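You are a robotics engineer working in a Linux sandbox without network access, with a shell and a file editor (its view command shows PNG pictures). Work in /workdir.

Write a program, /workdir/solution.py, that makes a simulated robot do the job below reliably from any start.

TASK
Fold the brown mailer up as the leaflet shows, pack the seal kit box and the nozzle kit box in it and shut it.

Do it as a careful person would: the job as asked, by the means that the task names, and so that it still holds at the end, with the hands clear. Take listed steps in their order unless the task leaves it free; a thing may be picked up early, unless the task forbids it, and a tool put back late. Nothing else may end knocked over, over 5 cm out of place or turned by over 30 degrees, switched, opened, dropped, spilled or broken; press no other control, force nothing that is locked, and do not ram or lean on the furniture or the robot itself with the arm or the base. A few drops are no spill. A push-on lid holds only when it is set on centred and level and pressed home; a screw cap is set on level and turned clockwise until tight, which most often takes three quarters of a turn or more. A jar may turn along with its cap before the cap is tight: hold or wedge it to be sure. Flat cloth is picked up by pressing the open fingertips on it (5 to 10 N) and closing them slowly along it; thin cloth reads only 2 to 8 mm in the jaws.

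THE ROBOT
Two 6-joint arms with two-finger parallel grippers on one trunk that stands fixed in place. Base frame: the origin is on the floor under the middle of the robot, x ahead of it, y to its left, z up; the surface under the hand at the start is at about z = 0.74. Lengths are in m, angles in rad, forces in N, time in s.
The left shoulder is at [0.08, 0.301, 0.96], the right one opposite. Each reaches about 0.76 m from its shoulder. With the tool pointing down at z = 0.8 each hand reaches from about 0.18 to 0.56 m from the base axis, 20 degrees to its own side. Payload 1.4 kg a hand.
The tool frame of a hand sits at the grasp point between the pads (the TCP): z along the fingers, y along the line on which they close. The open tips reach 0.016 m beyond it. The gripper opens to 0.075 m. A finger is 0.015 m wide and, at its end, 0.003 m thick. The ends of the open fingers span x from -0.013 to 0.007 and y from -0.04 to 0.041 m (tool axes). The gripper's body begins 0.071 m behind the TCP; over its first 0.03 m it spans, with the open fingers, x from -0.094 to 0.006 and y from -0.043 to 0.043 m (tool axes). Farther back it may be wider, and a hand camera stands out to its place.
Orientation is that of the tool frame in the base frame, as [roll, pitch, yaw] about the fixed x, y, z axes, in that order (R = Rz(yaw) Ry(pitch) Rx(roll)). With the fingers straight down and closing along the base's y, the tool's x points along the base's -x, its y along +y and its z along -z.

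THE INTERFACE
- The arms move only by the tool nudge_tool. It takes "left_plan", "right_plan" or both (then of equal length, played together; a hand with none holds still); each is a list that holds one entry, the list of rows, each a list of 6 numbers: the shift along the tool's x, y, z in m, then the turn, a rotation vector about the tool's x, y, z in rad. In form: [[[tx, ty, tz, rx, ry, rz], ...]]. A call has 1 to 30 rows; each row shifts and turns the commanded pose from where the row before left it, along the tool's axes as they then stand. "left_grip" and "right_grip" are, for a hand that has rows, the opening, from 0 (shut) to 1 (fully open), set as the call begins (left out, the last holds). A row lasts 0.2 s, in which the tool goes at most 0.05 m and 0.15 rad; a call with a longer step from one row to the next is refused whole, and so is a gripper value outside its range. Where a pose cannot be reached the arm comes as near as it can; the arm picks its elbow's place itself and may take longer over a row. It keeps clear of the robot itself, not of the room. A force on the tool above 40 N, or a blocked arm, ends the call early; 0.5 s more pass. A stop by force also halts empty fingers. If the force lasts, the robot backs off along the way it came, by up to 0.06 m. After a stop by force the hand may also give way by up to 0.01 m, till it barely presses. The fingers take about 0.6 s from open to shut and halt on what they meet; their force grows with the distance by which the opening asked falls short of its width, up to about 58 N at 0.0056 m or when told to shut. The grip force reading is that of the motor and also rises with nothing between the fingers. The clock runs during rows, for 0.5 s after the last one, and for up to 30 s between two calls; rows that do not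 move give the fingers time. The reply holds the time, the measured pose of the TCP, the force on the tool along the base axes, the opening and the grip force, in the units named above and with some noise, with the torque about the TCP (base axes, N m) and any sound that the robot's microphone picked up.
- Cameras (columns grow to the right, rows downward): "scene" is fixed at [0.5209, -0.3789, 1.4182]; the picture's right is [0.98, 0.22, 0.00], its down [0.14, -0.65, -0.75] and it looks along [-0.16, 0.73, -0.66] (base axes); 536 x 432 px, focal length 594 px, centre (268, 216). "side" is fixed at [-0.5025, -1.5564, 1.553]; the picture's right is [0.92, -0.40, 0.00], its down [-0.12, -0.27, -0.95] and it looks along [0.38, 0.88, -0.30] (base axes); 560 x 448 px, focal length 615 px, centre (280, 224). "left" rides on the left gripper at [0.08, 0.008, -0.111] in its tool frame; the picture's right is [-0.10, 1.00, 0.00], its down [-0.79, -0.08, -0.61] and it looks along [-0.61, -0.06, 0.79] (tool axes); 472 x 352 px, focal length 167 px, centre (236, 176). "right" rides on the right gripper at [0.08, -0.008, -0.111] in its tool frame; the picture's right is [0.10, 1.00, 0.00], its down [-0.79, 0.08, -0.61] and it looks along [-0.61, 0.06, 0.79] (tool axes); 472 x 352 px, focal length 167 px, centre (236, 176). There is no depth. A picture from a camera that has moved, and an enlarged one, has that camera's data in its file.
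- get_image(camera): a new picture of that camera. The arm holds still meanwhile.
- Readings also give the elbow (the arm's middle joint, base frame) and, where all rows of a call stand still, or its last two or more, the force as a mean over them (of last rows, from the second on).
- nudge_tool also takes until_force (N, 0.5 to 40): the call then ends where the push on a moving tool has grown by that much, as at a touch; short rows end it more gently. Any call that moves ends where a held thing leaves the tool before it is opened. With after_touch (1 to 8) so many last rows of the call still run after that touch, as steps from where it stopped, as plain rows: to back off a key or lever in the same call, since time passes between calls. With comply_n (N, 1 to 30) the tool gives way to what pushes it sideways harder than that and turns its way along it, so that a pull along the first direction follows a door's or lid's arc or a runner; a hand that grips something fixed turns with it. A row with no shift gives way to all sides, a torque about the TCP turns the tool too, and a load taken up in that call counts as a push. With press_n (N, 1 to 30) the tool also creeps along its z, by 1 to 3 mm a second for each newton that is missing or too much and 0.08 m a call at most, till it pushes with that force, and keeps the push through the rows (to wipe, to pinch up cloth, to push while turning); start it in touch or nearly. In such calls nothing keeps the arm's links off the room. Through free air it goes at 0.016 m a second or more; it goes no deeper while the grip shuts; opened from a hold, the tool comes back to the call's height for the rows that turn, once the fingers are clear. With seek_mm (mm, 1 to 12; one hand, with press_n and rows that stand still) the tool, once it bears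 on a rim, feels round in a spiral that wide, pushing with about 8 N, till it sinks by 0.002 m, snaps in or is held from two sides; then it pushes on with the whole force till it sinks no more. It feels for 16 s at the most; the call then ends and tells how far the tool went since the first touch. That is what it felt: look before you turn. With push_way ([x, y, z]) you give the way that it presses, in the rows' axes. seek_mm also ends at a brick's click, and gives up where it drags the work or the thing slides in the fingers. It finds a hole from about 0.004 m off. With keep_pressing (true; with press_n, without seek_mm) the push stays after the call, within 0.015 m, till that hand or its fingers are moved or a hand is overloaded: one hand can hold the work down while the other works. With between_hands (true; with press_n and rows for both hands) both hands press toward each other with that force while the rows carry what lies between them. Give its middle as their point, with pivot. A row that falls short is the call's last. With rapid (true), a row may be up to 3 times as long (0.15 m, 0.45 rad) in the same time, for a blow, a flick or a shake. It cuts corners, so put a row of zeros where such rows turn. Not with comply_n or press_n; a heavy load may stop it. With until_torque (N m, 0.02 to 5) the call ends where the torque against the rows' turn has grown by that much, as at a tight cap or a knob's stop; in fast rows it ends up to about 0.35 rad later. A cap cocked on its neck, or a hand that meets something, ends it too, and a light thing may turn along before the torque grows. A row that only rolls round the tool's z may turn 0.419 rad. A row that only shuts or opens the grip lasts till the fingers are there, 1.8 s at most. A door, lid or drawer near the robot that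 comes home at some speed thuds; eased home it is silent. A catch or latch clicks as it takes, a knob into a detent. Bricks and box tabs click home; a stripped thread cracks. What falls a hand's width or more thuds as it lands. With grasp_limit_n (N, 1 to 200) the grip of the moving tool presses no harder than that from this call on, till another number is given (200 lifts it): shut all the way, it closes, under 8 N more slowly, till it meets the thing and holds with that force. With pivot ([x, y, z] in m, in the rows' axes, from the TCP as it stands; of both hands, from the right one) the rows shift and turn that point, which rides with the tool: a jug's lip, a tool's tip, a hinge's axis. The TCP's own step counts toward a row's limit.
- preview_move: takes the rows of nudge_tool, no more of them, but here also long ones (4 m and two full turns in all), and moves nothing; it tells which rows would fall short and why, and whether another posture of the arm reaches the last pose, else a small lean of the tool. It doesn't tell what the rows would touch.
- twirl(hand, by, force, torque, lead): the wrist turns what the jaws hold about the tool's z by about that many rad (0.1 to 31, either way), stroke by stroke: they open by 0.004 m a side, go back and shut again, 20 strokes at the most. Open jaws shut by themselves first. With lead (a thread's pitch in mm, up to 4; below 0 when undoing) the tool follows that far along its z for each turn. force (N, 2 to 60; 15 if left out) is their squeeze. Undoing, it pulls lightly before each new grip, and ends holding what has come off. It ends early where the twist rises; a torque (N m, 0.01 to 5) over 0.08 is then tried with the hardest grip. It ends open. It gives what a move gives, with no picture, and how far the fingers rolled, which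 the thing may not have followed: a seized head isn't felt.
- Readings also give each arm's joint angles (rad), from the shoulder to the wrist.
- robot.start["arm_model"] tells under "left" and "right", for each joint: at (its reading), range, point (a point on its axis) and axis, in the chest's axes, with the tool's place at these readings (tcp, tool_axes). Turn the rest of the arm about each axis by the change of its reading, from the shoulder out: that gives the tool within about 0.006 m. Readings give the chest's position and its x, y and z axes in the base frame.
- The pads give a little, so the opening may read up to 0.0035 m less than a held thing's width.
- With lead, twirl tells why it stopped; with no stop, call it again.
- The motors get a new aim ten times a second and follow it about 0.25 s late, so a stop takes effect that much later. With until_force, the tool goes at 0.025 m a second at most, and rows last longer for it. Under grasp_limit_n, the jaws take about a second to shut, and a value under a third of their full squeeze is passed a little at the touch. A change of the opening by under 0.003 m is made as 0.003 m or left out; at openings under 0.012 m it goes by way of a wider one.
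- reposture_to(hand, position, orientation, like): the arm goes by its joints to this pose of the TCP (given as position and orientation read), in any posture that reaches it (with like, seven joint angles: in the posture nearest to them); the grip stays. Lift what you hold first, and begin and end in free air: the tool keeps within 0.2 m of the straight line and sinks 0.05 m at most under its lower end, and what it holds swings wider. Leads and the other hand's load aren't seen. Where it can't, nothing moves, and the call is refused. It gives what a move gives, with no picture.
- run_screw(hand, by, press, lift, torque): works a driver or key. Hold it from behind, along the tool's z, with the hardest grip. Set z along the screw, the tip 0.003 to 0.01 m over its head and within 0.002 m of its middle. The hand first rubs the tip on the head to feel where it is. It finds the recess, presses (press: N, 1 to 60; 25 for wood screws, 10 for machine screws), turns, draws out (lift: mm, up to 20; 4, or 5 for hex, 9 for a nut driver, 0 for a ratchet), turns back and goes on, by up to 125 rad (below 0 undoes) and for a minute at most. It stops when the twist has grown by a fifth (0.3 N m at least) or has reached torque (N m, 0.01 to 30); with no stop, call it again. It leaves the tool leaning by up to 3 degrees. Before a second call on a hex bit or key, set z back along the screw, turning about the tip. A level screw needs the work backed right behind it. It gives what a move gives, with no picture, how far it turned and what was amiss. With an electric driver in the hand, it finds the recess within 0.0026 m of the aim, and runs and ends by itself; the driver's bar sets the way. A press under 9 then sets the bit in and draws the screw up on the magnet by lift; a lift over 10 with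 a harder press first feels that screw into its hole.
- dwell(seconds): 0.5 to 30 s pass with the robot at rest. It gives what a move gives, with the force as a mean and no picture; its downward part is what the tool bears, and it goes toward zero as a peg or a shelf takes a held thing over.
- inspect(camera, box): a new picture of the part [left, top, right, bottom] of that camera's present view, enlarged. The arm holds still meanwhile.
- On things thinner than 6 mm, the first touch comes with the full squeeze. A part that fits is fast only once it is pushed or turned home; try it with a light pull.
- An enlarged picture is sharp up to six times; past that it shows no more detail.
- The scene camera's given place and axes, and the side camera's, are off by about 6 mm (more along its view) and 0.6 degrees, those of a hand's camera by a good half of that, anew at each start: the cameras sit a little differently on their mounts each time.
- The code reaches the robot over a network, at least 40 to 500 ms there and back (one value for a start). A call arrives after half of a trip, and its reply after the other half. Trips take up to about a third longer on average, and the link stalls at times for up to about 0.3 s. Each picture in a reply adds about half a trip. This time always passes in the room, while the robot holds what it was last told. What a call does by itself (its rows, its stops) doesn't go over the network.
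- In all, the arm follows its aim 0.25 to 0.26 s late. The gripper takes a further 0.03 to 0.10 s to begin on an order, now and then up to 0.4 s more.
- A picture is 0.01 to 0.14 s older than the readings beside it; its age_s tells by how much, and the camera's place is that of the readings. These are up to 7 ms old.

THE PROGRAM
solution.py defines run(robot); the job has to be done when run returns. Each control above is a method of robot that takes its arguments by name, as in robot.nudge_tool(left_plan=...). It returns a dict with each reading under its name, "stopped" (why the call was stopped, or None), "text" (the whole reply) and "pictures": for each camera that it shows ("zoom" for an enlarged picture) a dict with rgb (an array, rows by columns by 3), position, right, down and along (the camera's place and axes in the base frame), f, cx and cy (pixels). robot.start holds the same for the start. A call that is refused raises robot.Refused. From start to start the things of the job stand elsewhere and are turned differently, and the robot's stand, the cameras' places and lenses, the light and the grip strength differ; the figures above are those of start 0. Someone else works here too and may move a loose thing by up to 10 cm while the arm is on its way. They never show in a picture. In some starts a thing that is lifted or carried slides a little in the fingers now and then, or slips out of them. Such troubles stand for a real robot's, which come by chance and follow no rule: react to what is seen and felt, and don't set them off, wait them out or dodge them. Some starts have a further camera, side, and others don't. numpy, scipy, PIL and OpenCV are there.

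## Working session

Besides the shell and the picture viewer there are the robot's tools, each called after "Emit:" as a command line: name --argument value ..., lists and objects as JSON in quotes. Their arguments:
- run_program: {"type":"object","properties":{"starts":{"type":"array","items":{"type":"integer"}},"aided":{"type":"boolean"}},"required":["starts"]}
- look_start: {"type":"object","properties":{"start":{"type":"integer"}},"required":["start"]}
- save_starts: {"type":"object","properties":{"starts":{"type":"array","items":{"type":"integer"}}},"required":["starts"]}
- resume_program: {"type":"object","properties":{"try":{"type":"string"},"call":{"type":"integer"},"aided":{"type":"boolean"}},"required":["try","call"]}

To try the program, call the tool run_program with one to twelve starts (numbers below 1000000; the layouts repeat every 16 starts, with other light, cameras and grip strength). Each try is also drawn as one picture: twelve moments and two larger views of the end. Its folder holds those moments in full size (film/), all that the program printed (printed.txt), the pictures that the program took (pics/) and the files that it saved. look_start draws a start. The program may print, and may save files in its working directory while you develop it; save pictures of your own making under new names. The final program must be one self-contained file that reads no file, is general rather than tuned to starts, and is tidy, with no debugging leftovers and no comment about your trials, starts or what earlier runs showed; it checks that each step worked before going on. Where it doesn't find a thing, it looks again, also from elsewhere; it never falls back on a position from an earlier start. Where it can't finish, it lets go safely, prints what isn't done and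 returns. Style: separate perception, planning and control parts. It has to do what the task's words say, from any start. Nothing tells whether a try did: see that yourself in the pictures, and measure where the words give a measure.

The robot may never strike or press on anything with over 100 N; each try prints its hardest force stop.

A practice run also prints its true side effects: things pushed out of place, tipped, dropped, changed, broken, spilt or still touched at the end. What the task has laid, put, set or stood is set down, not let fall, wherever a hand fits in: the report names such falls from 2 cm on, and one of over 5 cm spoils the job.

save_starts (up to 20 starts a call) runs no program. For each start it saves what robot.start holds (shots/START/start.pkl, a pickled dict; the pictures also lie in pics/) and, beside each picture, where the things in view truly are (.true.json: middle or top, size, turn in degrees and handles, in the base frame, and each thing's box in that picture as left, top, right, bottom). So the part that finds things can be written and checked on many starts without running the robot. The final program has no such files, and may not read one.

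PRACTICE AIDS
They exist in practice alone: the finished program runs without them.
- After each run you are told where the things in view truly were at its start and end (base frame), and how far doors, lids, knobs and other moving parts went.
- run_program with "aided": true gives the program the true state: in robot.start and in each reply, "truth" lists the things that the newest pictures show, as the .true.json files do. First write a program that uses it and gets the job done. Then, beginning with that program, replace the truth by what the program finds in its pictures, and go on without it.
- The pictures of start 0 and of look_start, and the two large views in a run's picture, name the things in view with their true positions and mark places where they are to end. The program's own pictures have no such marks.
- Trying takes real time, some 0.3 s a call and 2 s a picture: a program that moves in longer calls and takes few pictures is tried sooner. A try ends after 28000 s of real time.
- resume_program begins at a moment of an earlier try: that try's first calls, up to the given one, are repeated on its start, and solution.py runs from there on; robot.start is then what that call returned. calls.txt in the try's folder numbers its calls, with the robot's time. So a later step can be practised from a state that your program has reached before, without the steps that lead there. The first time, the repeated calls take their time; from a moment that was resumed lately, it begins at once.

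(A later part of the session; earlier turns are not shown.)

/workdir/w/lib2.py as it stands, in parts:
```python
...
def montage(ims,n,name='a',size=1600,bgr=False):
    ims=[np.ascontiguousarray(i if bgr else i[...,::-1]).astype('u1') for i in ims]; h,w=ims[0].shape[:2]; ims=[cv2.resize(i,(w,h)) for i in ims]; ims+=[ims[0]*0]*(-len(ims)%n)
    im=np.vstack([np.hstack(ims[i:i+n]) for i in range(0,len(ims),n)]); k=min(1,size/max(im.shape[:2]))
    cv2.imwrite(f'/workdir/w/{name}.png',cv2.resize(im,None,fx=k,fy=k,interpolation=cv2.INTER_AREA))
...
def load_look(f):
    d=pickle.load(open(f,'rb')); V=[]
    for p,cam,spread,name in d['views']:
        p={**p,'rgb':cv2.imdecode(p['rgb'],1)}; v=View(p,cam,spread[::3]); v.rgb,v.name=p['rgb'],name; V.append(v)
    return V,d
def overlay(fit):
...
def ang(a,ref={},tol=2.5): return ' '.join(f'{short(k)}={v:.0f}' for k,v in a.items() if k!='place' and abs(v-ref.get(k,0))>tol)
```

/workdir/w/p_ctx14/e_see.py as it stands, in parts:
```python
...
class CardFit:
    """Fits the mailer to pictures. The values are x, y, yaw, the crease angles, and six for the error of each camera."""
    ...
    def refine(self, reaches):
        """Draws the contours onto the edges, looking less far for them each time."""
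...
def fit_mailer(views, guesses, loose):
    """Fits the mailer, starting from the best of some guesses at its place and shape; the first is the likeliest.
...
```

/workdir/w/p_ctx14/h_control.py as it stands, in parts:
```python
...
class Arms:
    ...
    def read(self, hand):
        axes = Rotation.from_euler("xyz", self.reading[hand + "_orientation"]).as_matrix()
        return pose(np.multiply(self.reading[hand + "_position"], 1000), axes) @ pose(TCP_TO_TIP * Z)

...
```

```bash
cd /workdir && cat > w/x2.py <<'E'
exec(open('/workdir/w/lib2.py').read())
V,d=load_look('/workdir/runs/085_start40/look63.pkl')
f=fit_mailer(V,d['guesses'],d['loose']); print(f.agreement,f.count,ang(f.angles),d['loose'],[round(g[1]['lid']) for g in d['guesses']])
ims=overlay(f)
M,a=d['guesses'][0]
g=CardFit(V,M,{**a,'lid':92,'tuck':88},(3,1)).refine((3,3,2)); print(g.agreement,g.count)
montage([v.rgb for v in V]+ims+overlay(g),3)
E
python3 w/x2.py
```

```text
0.9079497907949791 651 front=90 back=90 lid=83 tuck=89 lfe=90 lbe=90 lw=94 lo=90 lt=90 li=90 rfe=90 rbe=90 rw=96 ro=90 rt=90 ri=90 [] [91, 84, 84, 91, 91]
0.9387464387464387 659
```

View /workdir/w/a.png

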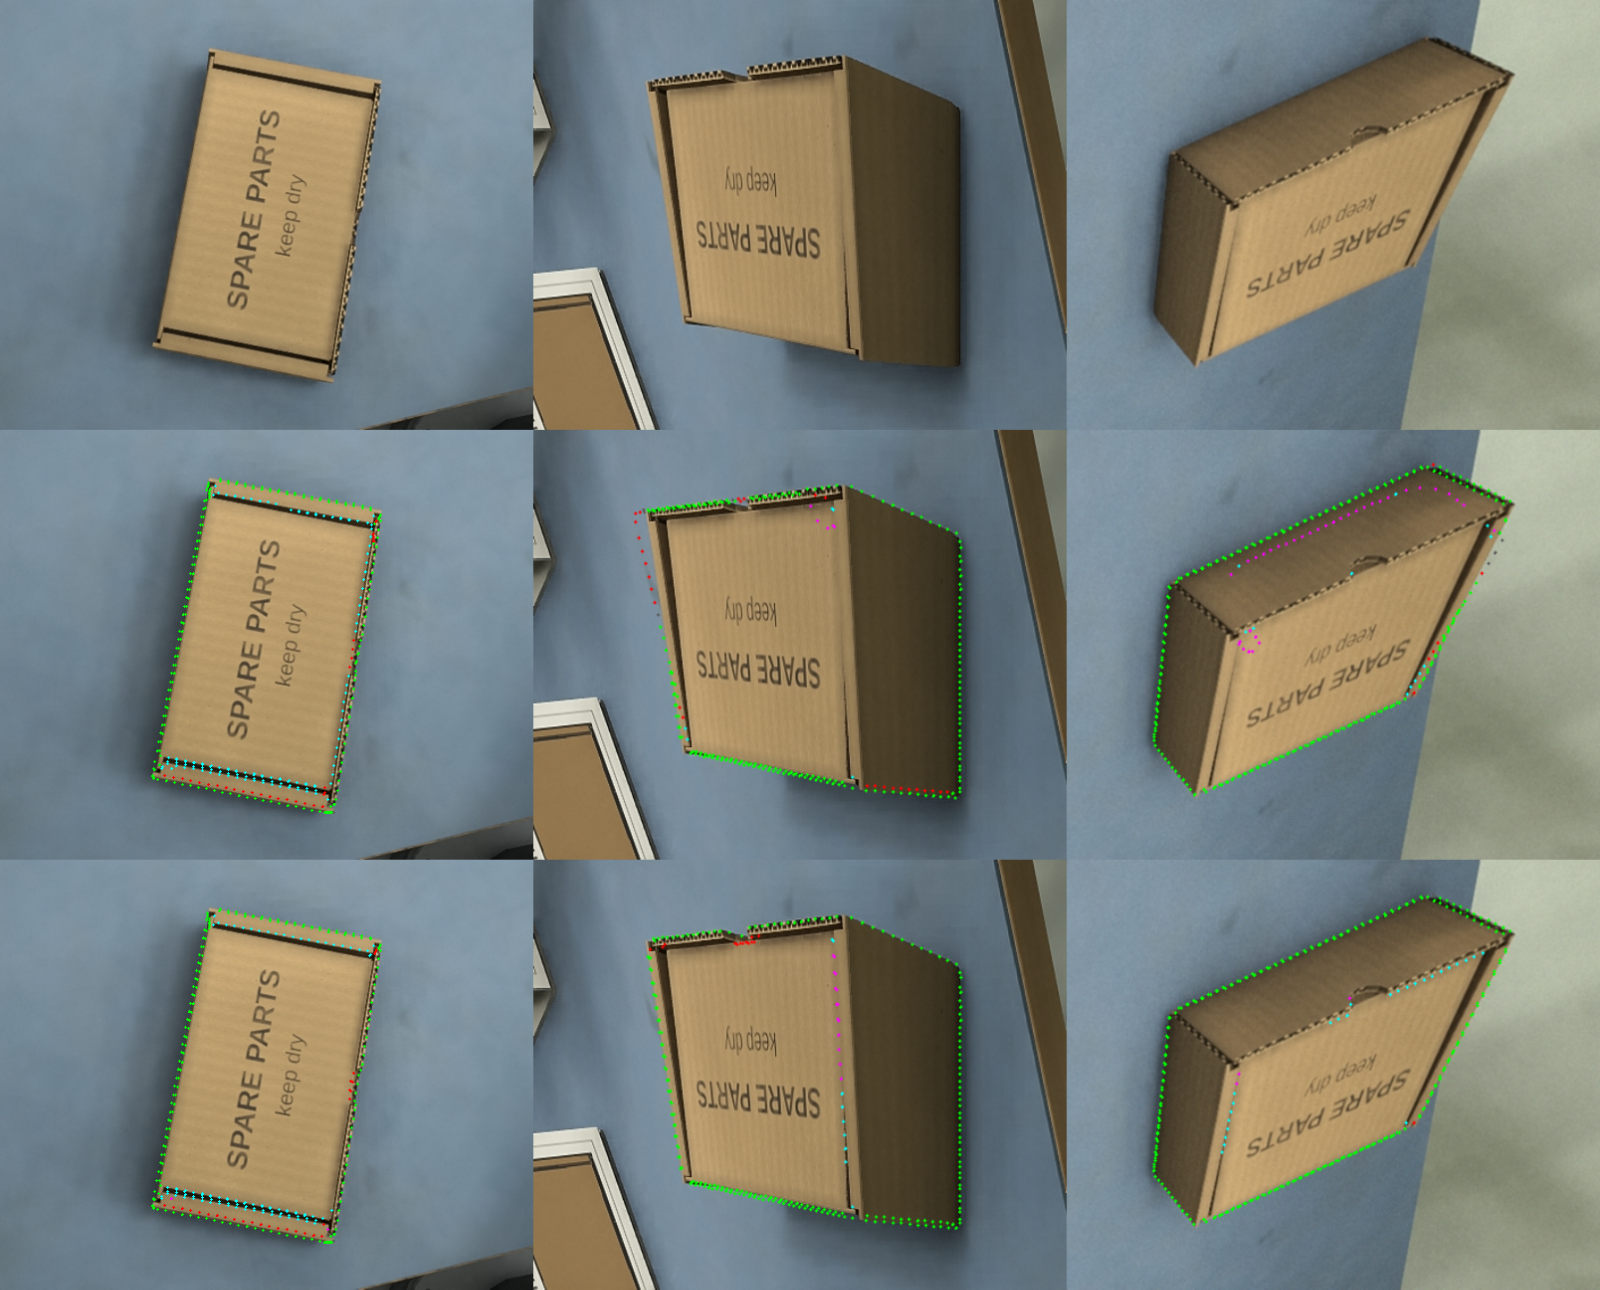

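```bash
cd /workdir; wc -l p/*.py; ls dev w | head -100
```

```text
   176 p/a_base.py
   130 p/b_arm.py
    92 p/c_mailer.py
    64 p/d_calib.py
   412 p/e_see.py
   471 p/f_plan.py
   724 p/g_strokes.py
   193 p/h_control.py
   316 p/i_hands.py
   232 p/j_job.py
  2810 total
dev:
all.py
f1.py
harness.py
old
t1.py
t2.py
t3.py
t4.py

w:
M.pkl
R.pkl
a.png
all_left.png
all_right.png
all_scene.png
all_side.png
b.png
cal.pkl
e1.py
e2.py
e3.py
e4.py
ed.py
fmap.py
geo.py
grip.py
k0.py
kits.py
leaf.png
lib.py
lib2.py
locks.py
maps.py
models.pkl
ortho.png
ortho.py
ortho_raw.png
outline.py
p_ctx10
p_ctx11
p_ctx12
p_ctx13
p_ctx14
p_ctx9
prev.pkl
probe_fit.py
probe_gen.py
probe_res.pkl
probes.pkl
rolls.py
solution_064.py
t1.py
t10.py
t11.py
t12.py
t13.py
t14.py
t15.py
t16.py
t17.py
t2.py
t3.py
t4.py
t5.py
t6.py
t7.py
t8.py
t9.py
t_a.py
t_b.py
t_c.py
t_f.py
t_f2.py
t_see.py
truth.py
u1.py
u2.py
u3.py
u4.py
u5.py
u6.py
walls.py
x1.py
x2.py
```

```bash
cd /workdir; cat p/e_see.py
```

```text
# ======================================================================================
# Perception: pictures
# ======================================================================================

class View:
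    """A picture with the true pose of its camera and what its colours show."""
    CARD, TABLE = .37, -.31         # log(red / blue) in white light

    def __init__(self, picture, camera, spread=(0, 0)):
        self.camera, self.f, self.centre = camera, picture["f"], vec(picture["cx"], picture["cy"]) - .5
        self.spread = np.repeat(vec(*spread), 3)        # how far the camera's pose may be off, in mm and degrees
        red, green, blue = np.log(cv2.GaussianBlur(picture["rgb"].astype(np.float32), (0, 0), .7) + 8).transpose(2, 0, 1)
        casts, some = np.arange(-.1, .24, .01), (red - blue)[::4, ::4]
        votes = [sum(np.sqrt((np.abs(some - cast - tone) < .03).sum()) for tone in (self.CARD, self.TABLE)) for cast in casts]
        self.warmth, self.light = red - blue - np.float32(casts[np.argmax(votes)]), (red + green + blue) / 3
        self.tint = green - (red + blue) / 2
        self.card = (self.warmth > .19) & (self.warmth < .85) & (np.abs(self.tint - .07) < .13)
        self.table = (np.abs(self.warmth - self.TABLE) < .13) & (np.abs(self.tint - .02) < .09)
        self.white = (np.abs(self.warmth) < .18) & (self.light > np.median(self.light[self.table | self.card]) + .2)
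        self.evidence = self.card.astype(np.float32) - self.table

    def pixels(self, points, camera=None):
        local = apply(inverse(self.camera if camera is None else camera), points)
        return self.centre + self.f * local[..., :2] / np.maximum(local[..., 2:], 1)

    @staticmethod
    def sample(image, pixels, outside=np.nan):
        return cv2.remap(image.astype(np.float32, copy=False), np.atleast_3d(pixels).astype(np.float32), None,
                         cv2.INTER_LINEAR, borderValue=outside)

    def from_above(self, image, cells, height=0.0):
        """The image laid out on a map of the plane at this height above the table."""
        points = np.concatenate([cells, np.full(cells.shape[:2] + (1,), TABLE_Z + height)], -1)
        return self.sample(image, self.pixels(points), 0)

    def steepness(self, cells):
        """How far the picture can be trusted for these cells of the table: not at all at a grazing angle."""
        slope = (self.camera[2, 3] - TABLE_Z) / (np.linalg.norm(cells - place_of(self.camera)[:2], axis=-1) + 1)
        return np.clip(2 * slope - .6, 0, 1).astype(np.float32)

    def silhouette(self, solids, camera=None):
        """The pixels covered by convex solids, given by their corners."""
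        mask = np.zeros(self.light.shape, np.uint8)
        for solid in solids:
            corners = np.rint(np.clip(self.pixels(solid, camera), -2e3, 2e3) * 16).astype(np.int32)
            cv2.fillConvexPoly(mask, cv2.convexHull(corners), 1, shift=4)
        return mask

    def covered(self, image, solids, camera):
        """The image summed over the silhouette of convex solids, in mm^2."""
        mask = self.silhouette(solids, camera)
        return cv2.mean(image, mask)[0] * cv2.countNonZero(mask) * (apply(inverse(camera), solids[0].mean(0))[2] / self.f) ** 2


def map_cells(cell, low=(-200, -900), high=(1100, 900)):
    """The middles of the cells of a map of the table's plane."""
    return np.stack(np.meshgrid(*(np.arange(a + cell / 2, b, cell) for a, b in zip(low, high)), indexing="ij"), -1)


def match_outline(evidence, cells, outline_at, yaws):
    """The pose at which an outline holds the most evidence and has the least round it, and its score (1 at best)."""
    found = []
    for yaw in yaws:
        inside = (outline_at(yaw) > 0).astype(np.float32)
        pattern = 1.6 * inside - .6 * cv2.dilate(inside, np.ones((9, 9)))
        scores = cv2.matchTemplate(evidence, pattern, cv2.TM_CCORR) / np.abs(pattern).sum()
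        found.append((scores.max(), *cells[tuple(np.add(np.unravel_index(scores.argmax(), scores.shape), len(pattern) // 2))], yaw))
    score, *place = max(found)
    return on_table(*vec(*place)), score


def draw_map(outlines, cell, yaw, reach):
    """Outlines as a map round their origin; each cell holds the number of its outline, counted from 1."""
    cells = np.zeros((2 * round(reach / cell) + 1,) * 2, np.uint8)
    for number, outline in enumerate(outlines, 1):
        corners = (outline @ turn(Z, yaw)[:2, :2].T)[:, ::-1] / cell + len(cells) // 2
        cv2.fillPoly(cells, [np.rint(corners * 16).astype(np.int32)], number, shift=4)
    return cells


def nudged(camera, change):
    return camera @ pose(change[:3], from_rotvec(np.radians(change[3:])))


# ======================================================================================
# Perception: the mailer
# ======================================================================================

def blank_map(cell, yaw=0.0):
    return draw_map([panel.outline for panel in PANELS.values()], cell, yaw, 300)


def find_blank(views):
    """The pose of the flat blank that best explains these pictures, and how well they bear it out."""
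    cells = map_cells(5)
    evidence = np.array([view.from_above(view.evidence, cells) for view in views])
    return match_outline(evidence.sum(0) / np.maximum(np.abs(evidence).sum(0), 1), cells, partial(blank_map, 5), range(-180, 180, 3))


class Rims:
    """Points along the outlines of the flat blank's panels, with the way out of the panel at each."""

    def __init__(self, step):
        rows = []
        for number, panel in enumerate(PANELS.values()):
            for a, b in zip(panel.outline, np.roll(panel.outline, -1, 0)):
                count = int(np.linalg.norm(b - a) / step)
                rows += [(number, *(a + (b - a) * (k + .5) / count), BOARD / 2, *unit(b - a)[::-1] * (1, -1), 0) for k in range(count)]
        rows = np.array(rows)
        self.owner, self.points, self.outward = rows[:, 0].astype(int), rows[:, 1:4], rows[:, 4:]

    def placed(self, poses, which=slice(None), lift=0.0):
        mine = poses[self.owner[which]]
        return np.einsum("nij,nj->ni", mine[:, :3, :3], self.points[which] + np.multiply.outer(lift, Z)) + place_of(mine)

    def contours(self, poses, eye):
        """Those seen from here against something else: their numbers, the face that the contour lies on (as a lift),
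        the way across the contour, and whether there is card behind it."""
        points, axes = self.placed(poses), poses[self.owner, :3, :3]
        outward, normal = np.einsum("nij,nj->ni", axes, self.outward), axes[..., 2]
        across = unit(np.cross(np.cross(normal, outward), points - eye))
        across *= np.where((across * outward).sum(1) < 0, -1, 1)[:, None]
        lift = np.sign((across * normal).sum(1)) * BOARD / 2
        before, behind = np.split(gap_to_card(poses, eye, np.vstack([points - outward, points + lift[:, None] * normal + 2.5 * across])), 2)
        which = np.flatnonzero((before > -4) & (behind > 8))
        return which, lift[which], across[which], np.isfinite(behind[which])


BLANK, RIMS = blank_map(1), Rims(5)
OUTLINES = np.array([np.c_[np.pad(panel.outline, ((0, 12 - len(panel.outline)), (0, 0)), "edge"), np.full(12, BOARD / 2)]
                     for panel in PANELS.values()])


def gap_to_card(poses, eye, points):
    """How far beyond each point the line of sight first meets the card (below 0: in front of it)."""
    back = inverse(poses).astype(np.float32)
    start, way = apply(back, eye.astype(np.float32))[:, None], unit(points - eye).astype(np.float32) @ back[:, :3, :3].swapaxes(1, 2)
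    length = (BOARD / 2 - start[..., 2]) / (way[..., 2] + np.float32(1e-7))
    cells = (np.clip(start[..., k] + length * way[..., k] + len(BLANK) / 2, 0, len(BLANK) - 1).astype(np.int32) for k in (0, 1))
    hit = BLANK[tuple(cells)] == np.arange(1, len(poses) + 1)[:, None]
    return np.where(hit, length, np.inf).min(0) - np.linalg.norm(points - eye, axis=1)


CREASES = list(PANELS)[1:]


class CardFit:
    """Fits the mailer to pictures. The values are x, y, yaw, the crease angles, and six for the error of each camera."""
    SHAPE = 3 + len(CREASES)

    def __init__(self, views, mailer, angles, place_spread=(0, 0), angle_spreads=None):
        self.views = views
        self.expected = np.r_[place_of(mailer)[:2], yaw_of(mailer), [angles.get(name, 0) for name in CREASES], np.zeros(6 * len(views))]
        self.spreads = np.r_[np.repeat(place_spread, (2, 1)), [(angle_spreads or {}).get(name, 0) for name in CREASES],
                             np.ravel([view.spread for view in views])]
        self.values = self.expected.copy()

    @property
    def mailer(self):
        return on_table(*self.values[:3])

    @property
    def angles(self):
        return dict(zip(CREASES, self.values[3:]))

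    @staticmethod
    def poses(values):
        return on_table(*values[:3]) @ np.array(list(panel_poses(dict(zip(CREASES, values[3:]))).values()))

    def cameras(self, values):
        return [nudged(view.camera, change) for view, change in zip(self.views, values[self.SHAPE:].reshape(-1, 6))]

    def overlap(self, values):
        """The area of the mailer's outline that shows as card, less that which shows as table (mm^2 a picture)."""
        solids = apply(self.poses(values), OUTLINES)
        return np.mean([view.covered(view.evidence, solids, camera) for view, camera in zip(self.views, self.cameras(values))])

    def likeness(self, values):
        """The overlap, with credit for the contours that run over other card where the pictures have an edge."""
        poses = self.poses(values)
        all_edges = [self.edges(view, camera, poses, 2) for view, camera in zip(self.views, self.cameras(values))]
        return self.overlap(values) + 14 * np.mean([(edges.found - .35)[edges.on_card & edges.shown].sum() for edges in all_edges])

    def scan(self, index, candidates, score):
        trials = np.tile(self.values, (len(candidates), 1))
        trials[:, index] = candidates
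        self.values = max(trials, key=score)

    def edges(self, view, camera, poses, reach):
        """Looks across each contour for its edge in the picture, up to `reach` pixels to either side."""
        which, lift, across, on_card = RIMS.contours(poses, place_of(camera))
        points = RIMS.placed(poses, which, lift)
        pixels = view.pixels(points, camera)
        normals = view.pixels(points + across, camera) - pixels
        scale, normals = np.linalg.norm(normals, axis=1), unit(normals)
        offsets = np.arange(-reach - 2.5, reach + 2.6, .5)
        lines = pixels[:, None] + offsets[:, None] * normals[:, None]
        warmth, light, card = (view.sample(image, lines) for image in (view.warmth, view.light, view.card))
        step = np.nan_to_num(np.where(on_card[:, None], 2 * np.abs(light[:, :-4] - light[:, 4:]), warmth[:, :-4] - warmth[:, 4:]))
        proper = (card[:, :-10] > .5) & np.where(on_card[:, None], card[:, 10:] > .5, card[:, 10:] < .5)
        strength = np.where(proper, step[:, 3:-3], 0)
        best = (np.minimum(strength, .3) + .3 * strength) * np.exp(-.5 * (offsets[5:-5] / reach) ** 2)
        near = best.argmax(1)[:, None] + np.arange(1, 6)
        weights = np.maximum(np.take_along_axis(step, near, 1), 1e-4) ** 2
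        shift = (weights * offsets[near + 2]).sum(1) / weights.sum(1)
        found = np.take_along_axis(strength, near[:, :1] - 1, 1)[:, 0] > .13
        return Edges(which, lift, normals, pixels + shift[:, None] * normals, scale, on_card, found, np.abs(view.sample(view.evidence, pixels[:, None] - 3 * normals[:, None], 0))[:, 0] > .5)

    def misses(self, values, all_edges):
        poses = self.poses(values)
        return np.concatenate([((view.pixels(RIMS.placed(poses, edges.which, edges.lift), camera) - edges.pixels) * edges.normals).sum(1)
                               for view, camera, edges in zip(self.views, self.cameras(values), all_edges)])

    def refine(self, reaches):
        """Draws the contours onto the edges, looking less far for them each time."""
        free = np.flatnonzero(self.spreads)
        for reach in reaches:
            poses = self.poses(self.values)
            all_edges = [self.edges(view, camera, poses, reach) for view, camera in zip(self.views, self.cameras(self.values))]
            scale, on_card, found, shown = (np.concatenate([getattr(edges, name) for edges in all_edges]) for name in ("scale", "on_card", "found", "shown"))
            misses = self.misses(self.values, all_edges)
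            slopes = np.array([self.misses(self.values + .02 * step, all_edges) - misses for step in np.eye(len(self.values))[free]]).T / .02
            change, noise = np.zeros(len(free)), np.hypot(.5, np.where(on_card, 1.5, .4) * scale)
            for _ in range(5):
                weights = found / (noise ** 2 + (misses + slopes @ change) ** 2 / max(1, reach / 5) ** 2) / 4
                information = (slopes.T * weights) @ slopes + np.diag(self.spreads[free] ** -2)
                change = -np.linalg.solve(information, (slopes.T * weights) @ misses + (self.values - self.expected)[free] / self.spreads[free] ** 2)
            self.values[free] += change
        self.doubts = np.zeros_like(self.values)
        self.doubts[free] = np.sqrt(np.diag(np.linalg.inv(information)))
        met = found & (np.abs(misses + slopes @ change) < 3 * noise)
        self.count, self.agreement = (met & ~on_card).sum(), (met & ~on_card).sum() / max(((shown | met) & ~on_card).sum(), 1)
        self.all_edges, self.met = all_edges, met
        return self


@dataclass
class Edges:
    which: np.ndarray
    lift: np.ndarray
    normals: np.ndarray
    pixels: np.ndarray
    scale: np.ndarray
    on_card: np.ndarray
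    found: np.ndarray
    shown: np.ndarray


def locked(angles):
    """The creases that rolled side walls hold square."""
    sums = {side: sum(angles[f"{side} {name}"] for name in ("outer", "top", "inner")) for side in SIDES}
    rolled = [side for side in SIDES if angles[side + " outer"] > 80 and sums[side] > 255]
    return [name for name in CREASES if "wing" not in name and name.split()[0] in rolled + ["front", "back"] * (len(rolled) // 2)]


def fit_mailer(views, guesses, loose):
    """Fits the mailer, starting from the best of some guesses at its place and shape; the first is the likeliest.

    The creases named in `loose` may have any angle.
    """
    loose, fast = [name for name in loose if "top" not in name], locked(guesses[0][1])
    spreads = {name: 25 if name in loose else 0 if name in fast else 6 if name in ("front", "back") else 3 for name in CREASES}
    starts = [CardFit(views, mailer, angles, (20, 5), spreads) for mailer, angles in guesses]
    fit, shapes = max(starts, key=lambda fit: fit.overlap(fit.values) + 300 * (fit is starts[0])), slice(3, CardFit.SHAPE)

    def likely(values):
        return fit.likeness(values) - 60 * np.minimum(np.abs(values - starts[0].expected)[shapes] / 25, 2).sum()

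    for span in (1, .35):
        for index, most in zip((0, 1, 2, 0, 1), (24, 24, 6, 12, 12)):
            fit.scan(index, fit.values[index] + most * span * np.linspace(-1, 1, 9), fit.overlap)
        if span == 1:
            fit.scan(shapes, np.unique([start.expected[shapes] for start in starts], axis=0), likely)
        for name in loose:
            index = 3 + CREASES.index(name)
            trials = np.r_[fit.values[index], np.arange(-10, 131, 7) if span == 1 else fit.values[index] + np.arange(-9, 10, 3)]
            fit.scan(index, np.minimum(trials, 90 if name == "lid" else 140), likely)
    fit.expected = fit.values.copy()
    return fit.refine((10, 7, 5, 4, 3, 3))


def search_mailer(views, angles, near):
    """Places at which the mailer in this shape best covers the card's colour in the pictures."""
    x, y, yaw = grid(range(-150, 151, 12), range(-150, 151, 12), range(-60, 61, 8))
    places, points = near @ pose(np.c_[x, y, 0 * x], turn(Z, yaw)), card_points(angles)
    points = points[np.unique(np.floor(points / 30), axis=0, return_index=True)[1]]
    scores = sum(view.sample(cv2.GaussianBlur(view.evidence, (0, 0), view.f / 150), view.pixels(apply(places, points)), 0).sum(1) for view in views)
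    for _ in range(3):
        yield places[scores.argmax()]
        scores[carry_length(places[scores.argmax()], places) < 50] = -np.inf


def locate_camera(view, blank):
    """Corrects the pose of a view's camera by the flat blank. Tells whether the picture allowed that."""
    fit = CardFit([view], blank, {})
    for span in (2, .6):
        for index in range(fit.SHAPE + 3, fit.SHAPE + 6):
            fit.scan(index, fit.values[index] + fit.spreads[index] * np.linspace(-span, span, 13), fit.overlap)
    fit.refine((16, 12, 8, 6, 4, 3, 3))
    locate_camera.fit = fit
    if fit.count < 90 or fit.agreement < .75:
        return False
    view.camera = fit.cameras(fit.values)[0]
    return True


# ======================================================================================
# Perception: the kit boxes and whatever else is on the table
# ======================================================================================

@dataclass(eq=False)
class Kit:
    """A box to be packed. Its frame lies in the middle of its bottom, x along its length."""
    name: str
    size: tuple
    colour: callable        # tells which pixels of a view have the box's colour
    place: np.ndarray = None

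    @property
    def corners(self):
        length, width, height = self.size
        return block((-length / 2, -width / 2, 0), (length / 2, width / 2, height))

    @property
    def outline(self):
        return apply(self.place, self.corners)

    def lies_in(self, mailer):
        return bool((np.abs(apply(inverse(mailer), self.outline)[:, :2]) < (OUTER_X, HALF_DEPTH + 5)).all())

    def evidence(self, view):
        own = self.colour(view)
        label = view.white & (cv2.dilate(own.astype(np.uint8), np.ones((3, 3)), iterations=1 + int(view.f / 40)) > 0)
        solid = ndimage.binary_fill_holes(cv2.morphologyEx((own | label).astype(np.uint8), cv2.MORPH_CLOSE, np.ones((3, 3))))
        return np.where(solid, 1, -np.abs(view.evidence) - .1).astype(np.float32)


def kit_boxes():
    return [Kit("seal kit box", (85, 48, 20), lambda view: (view.warmth < -.5) & (view.light > 3)),
            Kit("nozzle kit box", (95, 42, 20), lambda view: view.tint < -.14)]


def kit_candidates(kit, views, count=5):
    """Poses at which a kit box may lie flat on the table, the likeliest first."""
    cells, outline = map_cells(2.5), cv2.convexHull(kit.corners[:, :2].astype(np.float32))[:, 0]
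    evidence = np.array([view.from_above(kit.evidence(view), cells, kit.size[2]) * view.steepness(cells) for view in views])
    evidence = evidence.sum(0) / np.maximum(np.abs(evidence).sum(0), 1)
    for _ in range(count):
        place, score = match_outline(evidence, cells, partial(draw_map, [outline], 2.5, reach=70), range(0, 180, 15))
        if score > .1:
            yield place
        evidence[np.linalg.norm(cells - place_of(place)[:2], axis=-1) < 50] = 0


def fit_kit(kit, views, place):
    """The pose nearby at which the box's outline best covers its colours, or None if no picture bears it out."""
    def overlap(place, shown):
        return sum(view.covered(image, apply(place, kit.corners)[None], view.camera) for view, image in shown)

    def share(view, image):
        inside, around = (view.covered(np.maximum(image, 0), apply(place, kit.corners * scale)[None], view.camera) for scale in (1, (1.5, 1.9, 1)))
        return (2 * inside - around) / max(view.covered(np.ones_like(image), apply(place, kit.corners)[None], view.camera), 3000)

    shown = [(view, kit.evidence(view)) for view in views]
    for steps in ((8, 4), (2, 1, .5)):
        for step in steps:
            moves = [np.eye(4)] + [move for k in (-2, -1, 1, 2) for move in (pose(k * step * X), pose(k * step * Y), turn(Z, k * step))]
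            for _ in range(4):
                place = max((place @ move for move in moves), key=lambda place: overlap(place, shown))
        log('    fit_kit', kit.name, xyw(place), np.array([100 * share(*pair) for pair in shown]))  #D
        shown = [pair for pair in shown if share(*pair) > .6]
    return place if shown else None


def kit_gone(kit, views):
    """Whether a picture shows the bare table where the box should be."""
    solids = apply(kit.place, kit.corners * .8)[None]
    return any(view.covered(view.table.astype(np.float32), solids, view.camera) > 500 for view in views)


def mailer_gone(mailer, angles, views):
    """Whether a picture shows the bare table where the card should be."""
    poses = panel_poses(angles)
    solids = [apply(mailer @ poses[name], np.c_[panel.outline, np.full(len(panel.outline), BOARD / 2)]) for name, panel in PANELS.items()]
    return any(view.covered(view.table.astype(np.float32), solids, view.camera) > 1800 for view in views)


def bare_table(views, blank, kits, cell):
    """Maps of where the pictures show the bare table, of that with the blank and the boxes, and of how high things may be."""
    cells, boxes = map_cells(cell / 4), np.reshape([apply(kit.place, kit.corners * (1.1, 1.2, 1.1)) for kit in kits], (-1, 8, 3))
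    votes = sum(view.from_above(np.maximum(view.table, .5 * view.silhouette(boxes)), cells) for view in views)
    on_blank = (cells - place_of(blank)[:2]) @ blank[:2, :2] + len(BLANK) // 2
    covered = View.sample(cv2.dilate(BLANK, np.ones((13, 13))), on_blank[..., ::-1], 0) > 0
    for kit in kits:
        covered |= (np.abs((cells - place_of(kit.place)[:2]) @ kit.place[:2, :2]) < np.divide(kit.size[:2], 2) + 12).all(-1)
    seen = votes > (.8 if len(views) < 5 else 1.8)
    seen, bare = (cv2.resize(mask.astype(np.float32), None, fx=.25, fy=.25, interpolation=cv2.INTER_AREA) > .75 for mask in (seen, seen | covered))
    return seen, bare, ceilings(views, seen, cell)


def ceilings(views, seen, cell):
    """For each cell, the lowest height at which a line of sight passes over it and ends on the bare table."""
    cells, heights = map_cells(cell), np.full(seen.shape, 290.0)
    for view in views:
        eye, table = place_of(view.camera) - TABLE_Z * Z, cv2.erode(view.table.astype(np.uint8), np.ones((3, 3)))
        for height in np.arange(25, min(eye[2] - 20, 250), 15):
            ends = eye[:2] + (cells - eye[:2]) * eye[2] / (eye[2] - height)
            free = (View.sample(seen, (ends - cells[0, 0])[..., ::-1] / cell, 0) > .9) & (view.from_above(table, cells, height) > .9)
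            heights[free] = np.minimum(heights[free], height + 10)
    return heights
```

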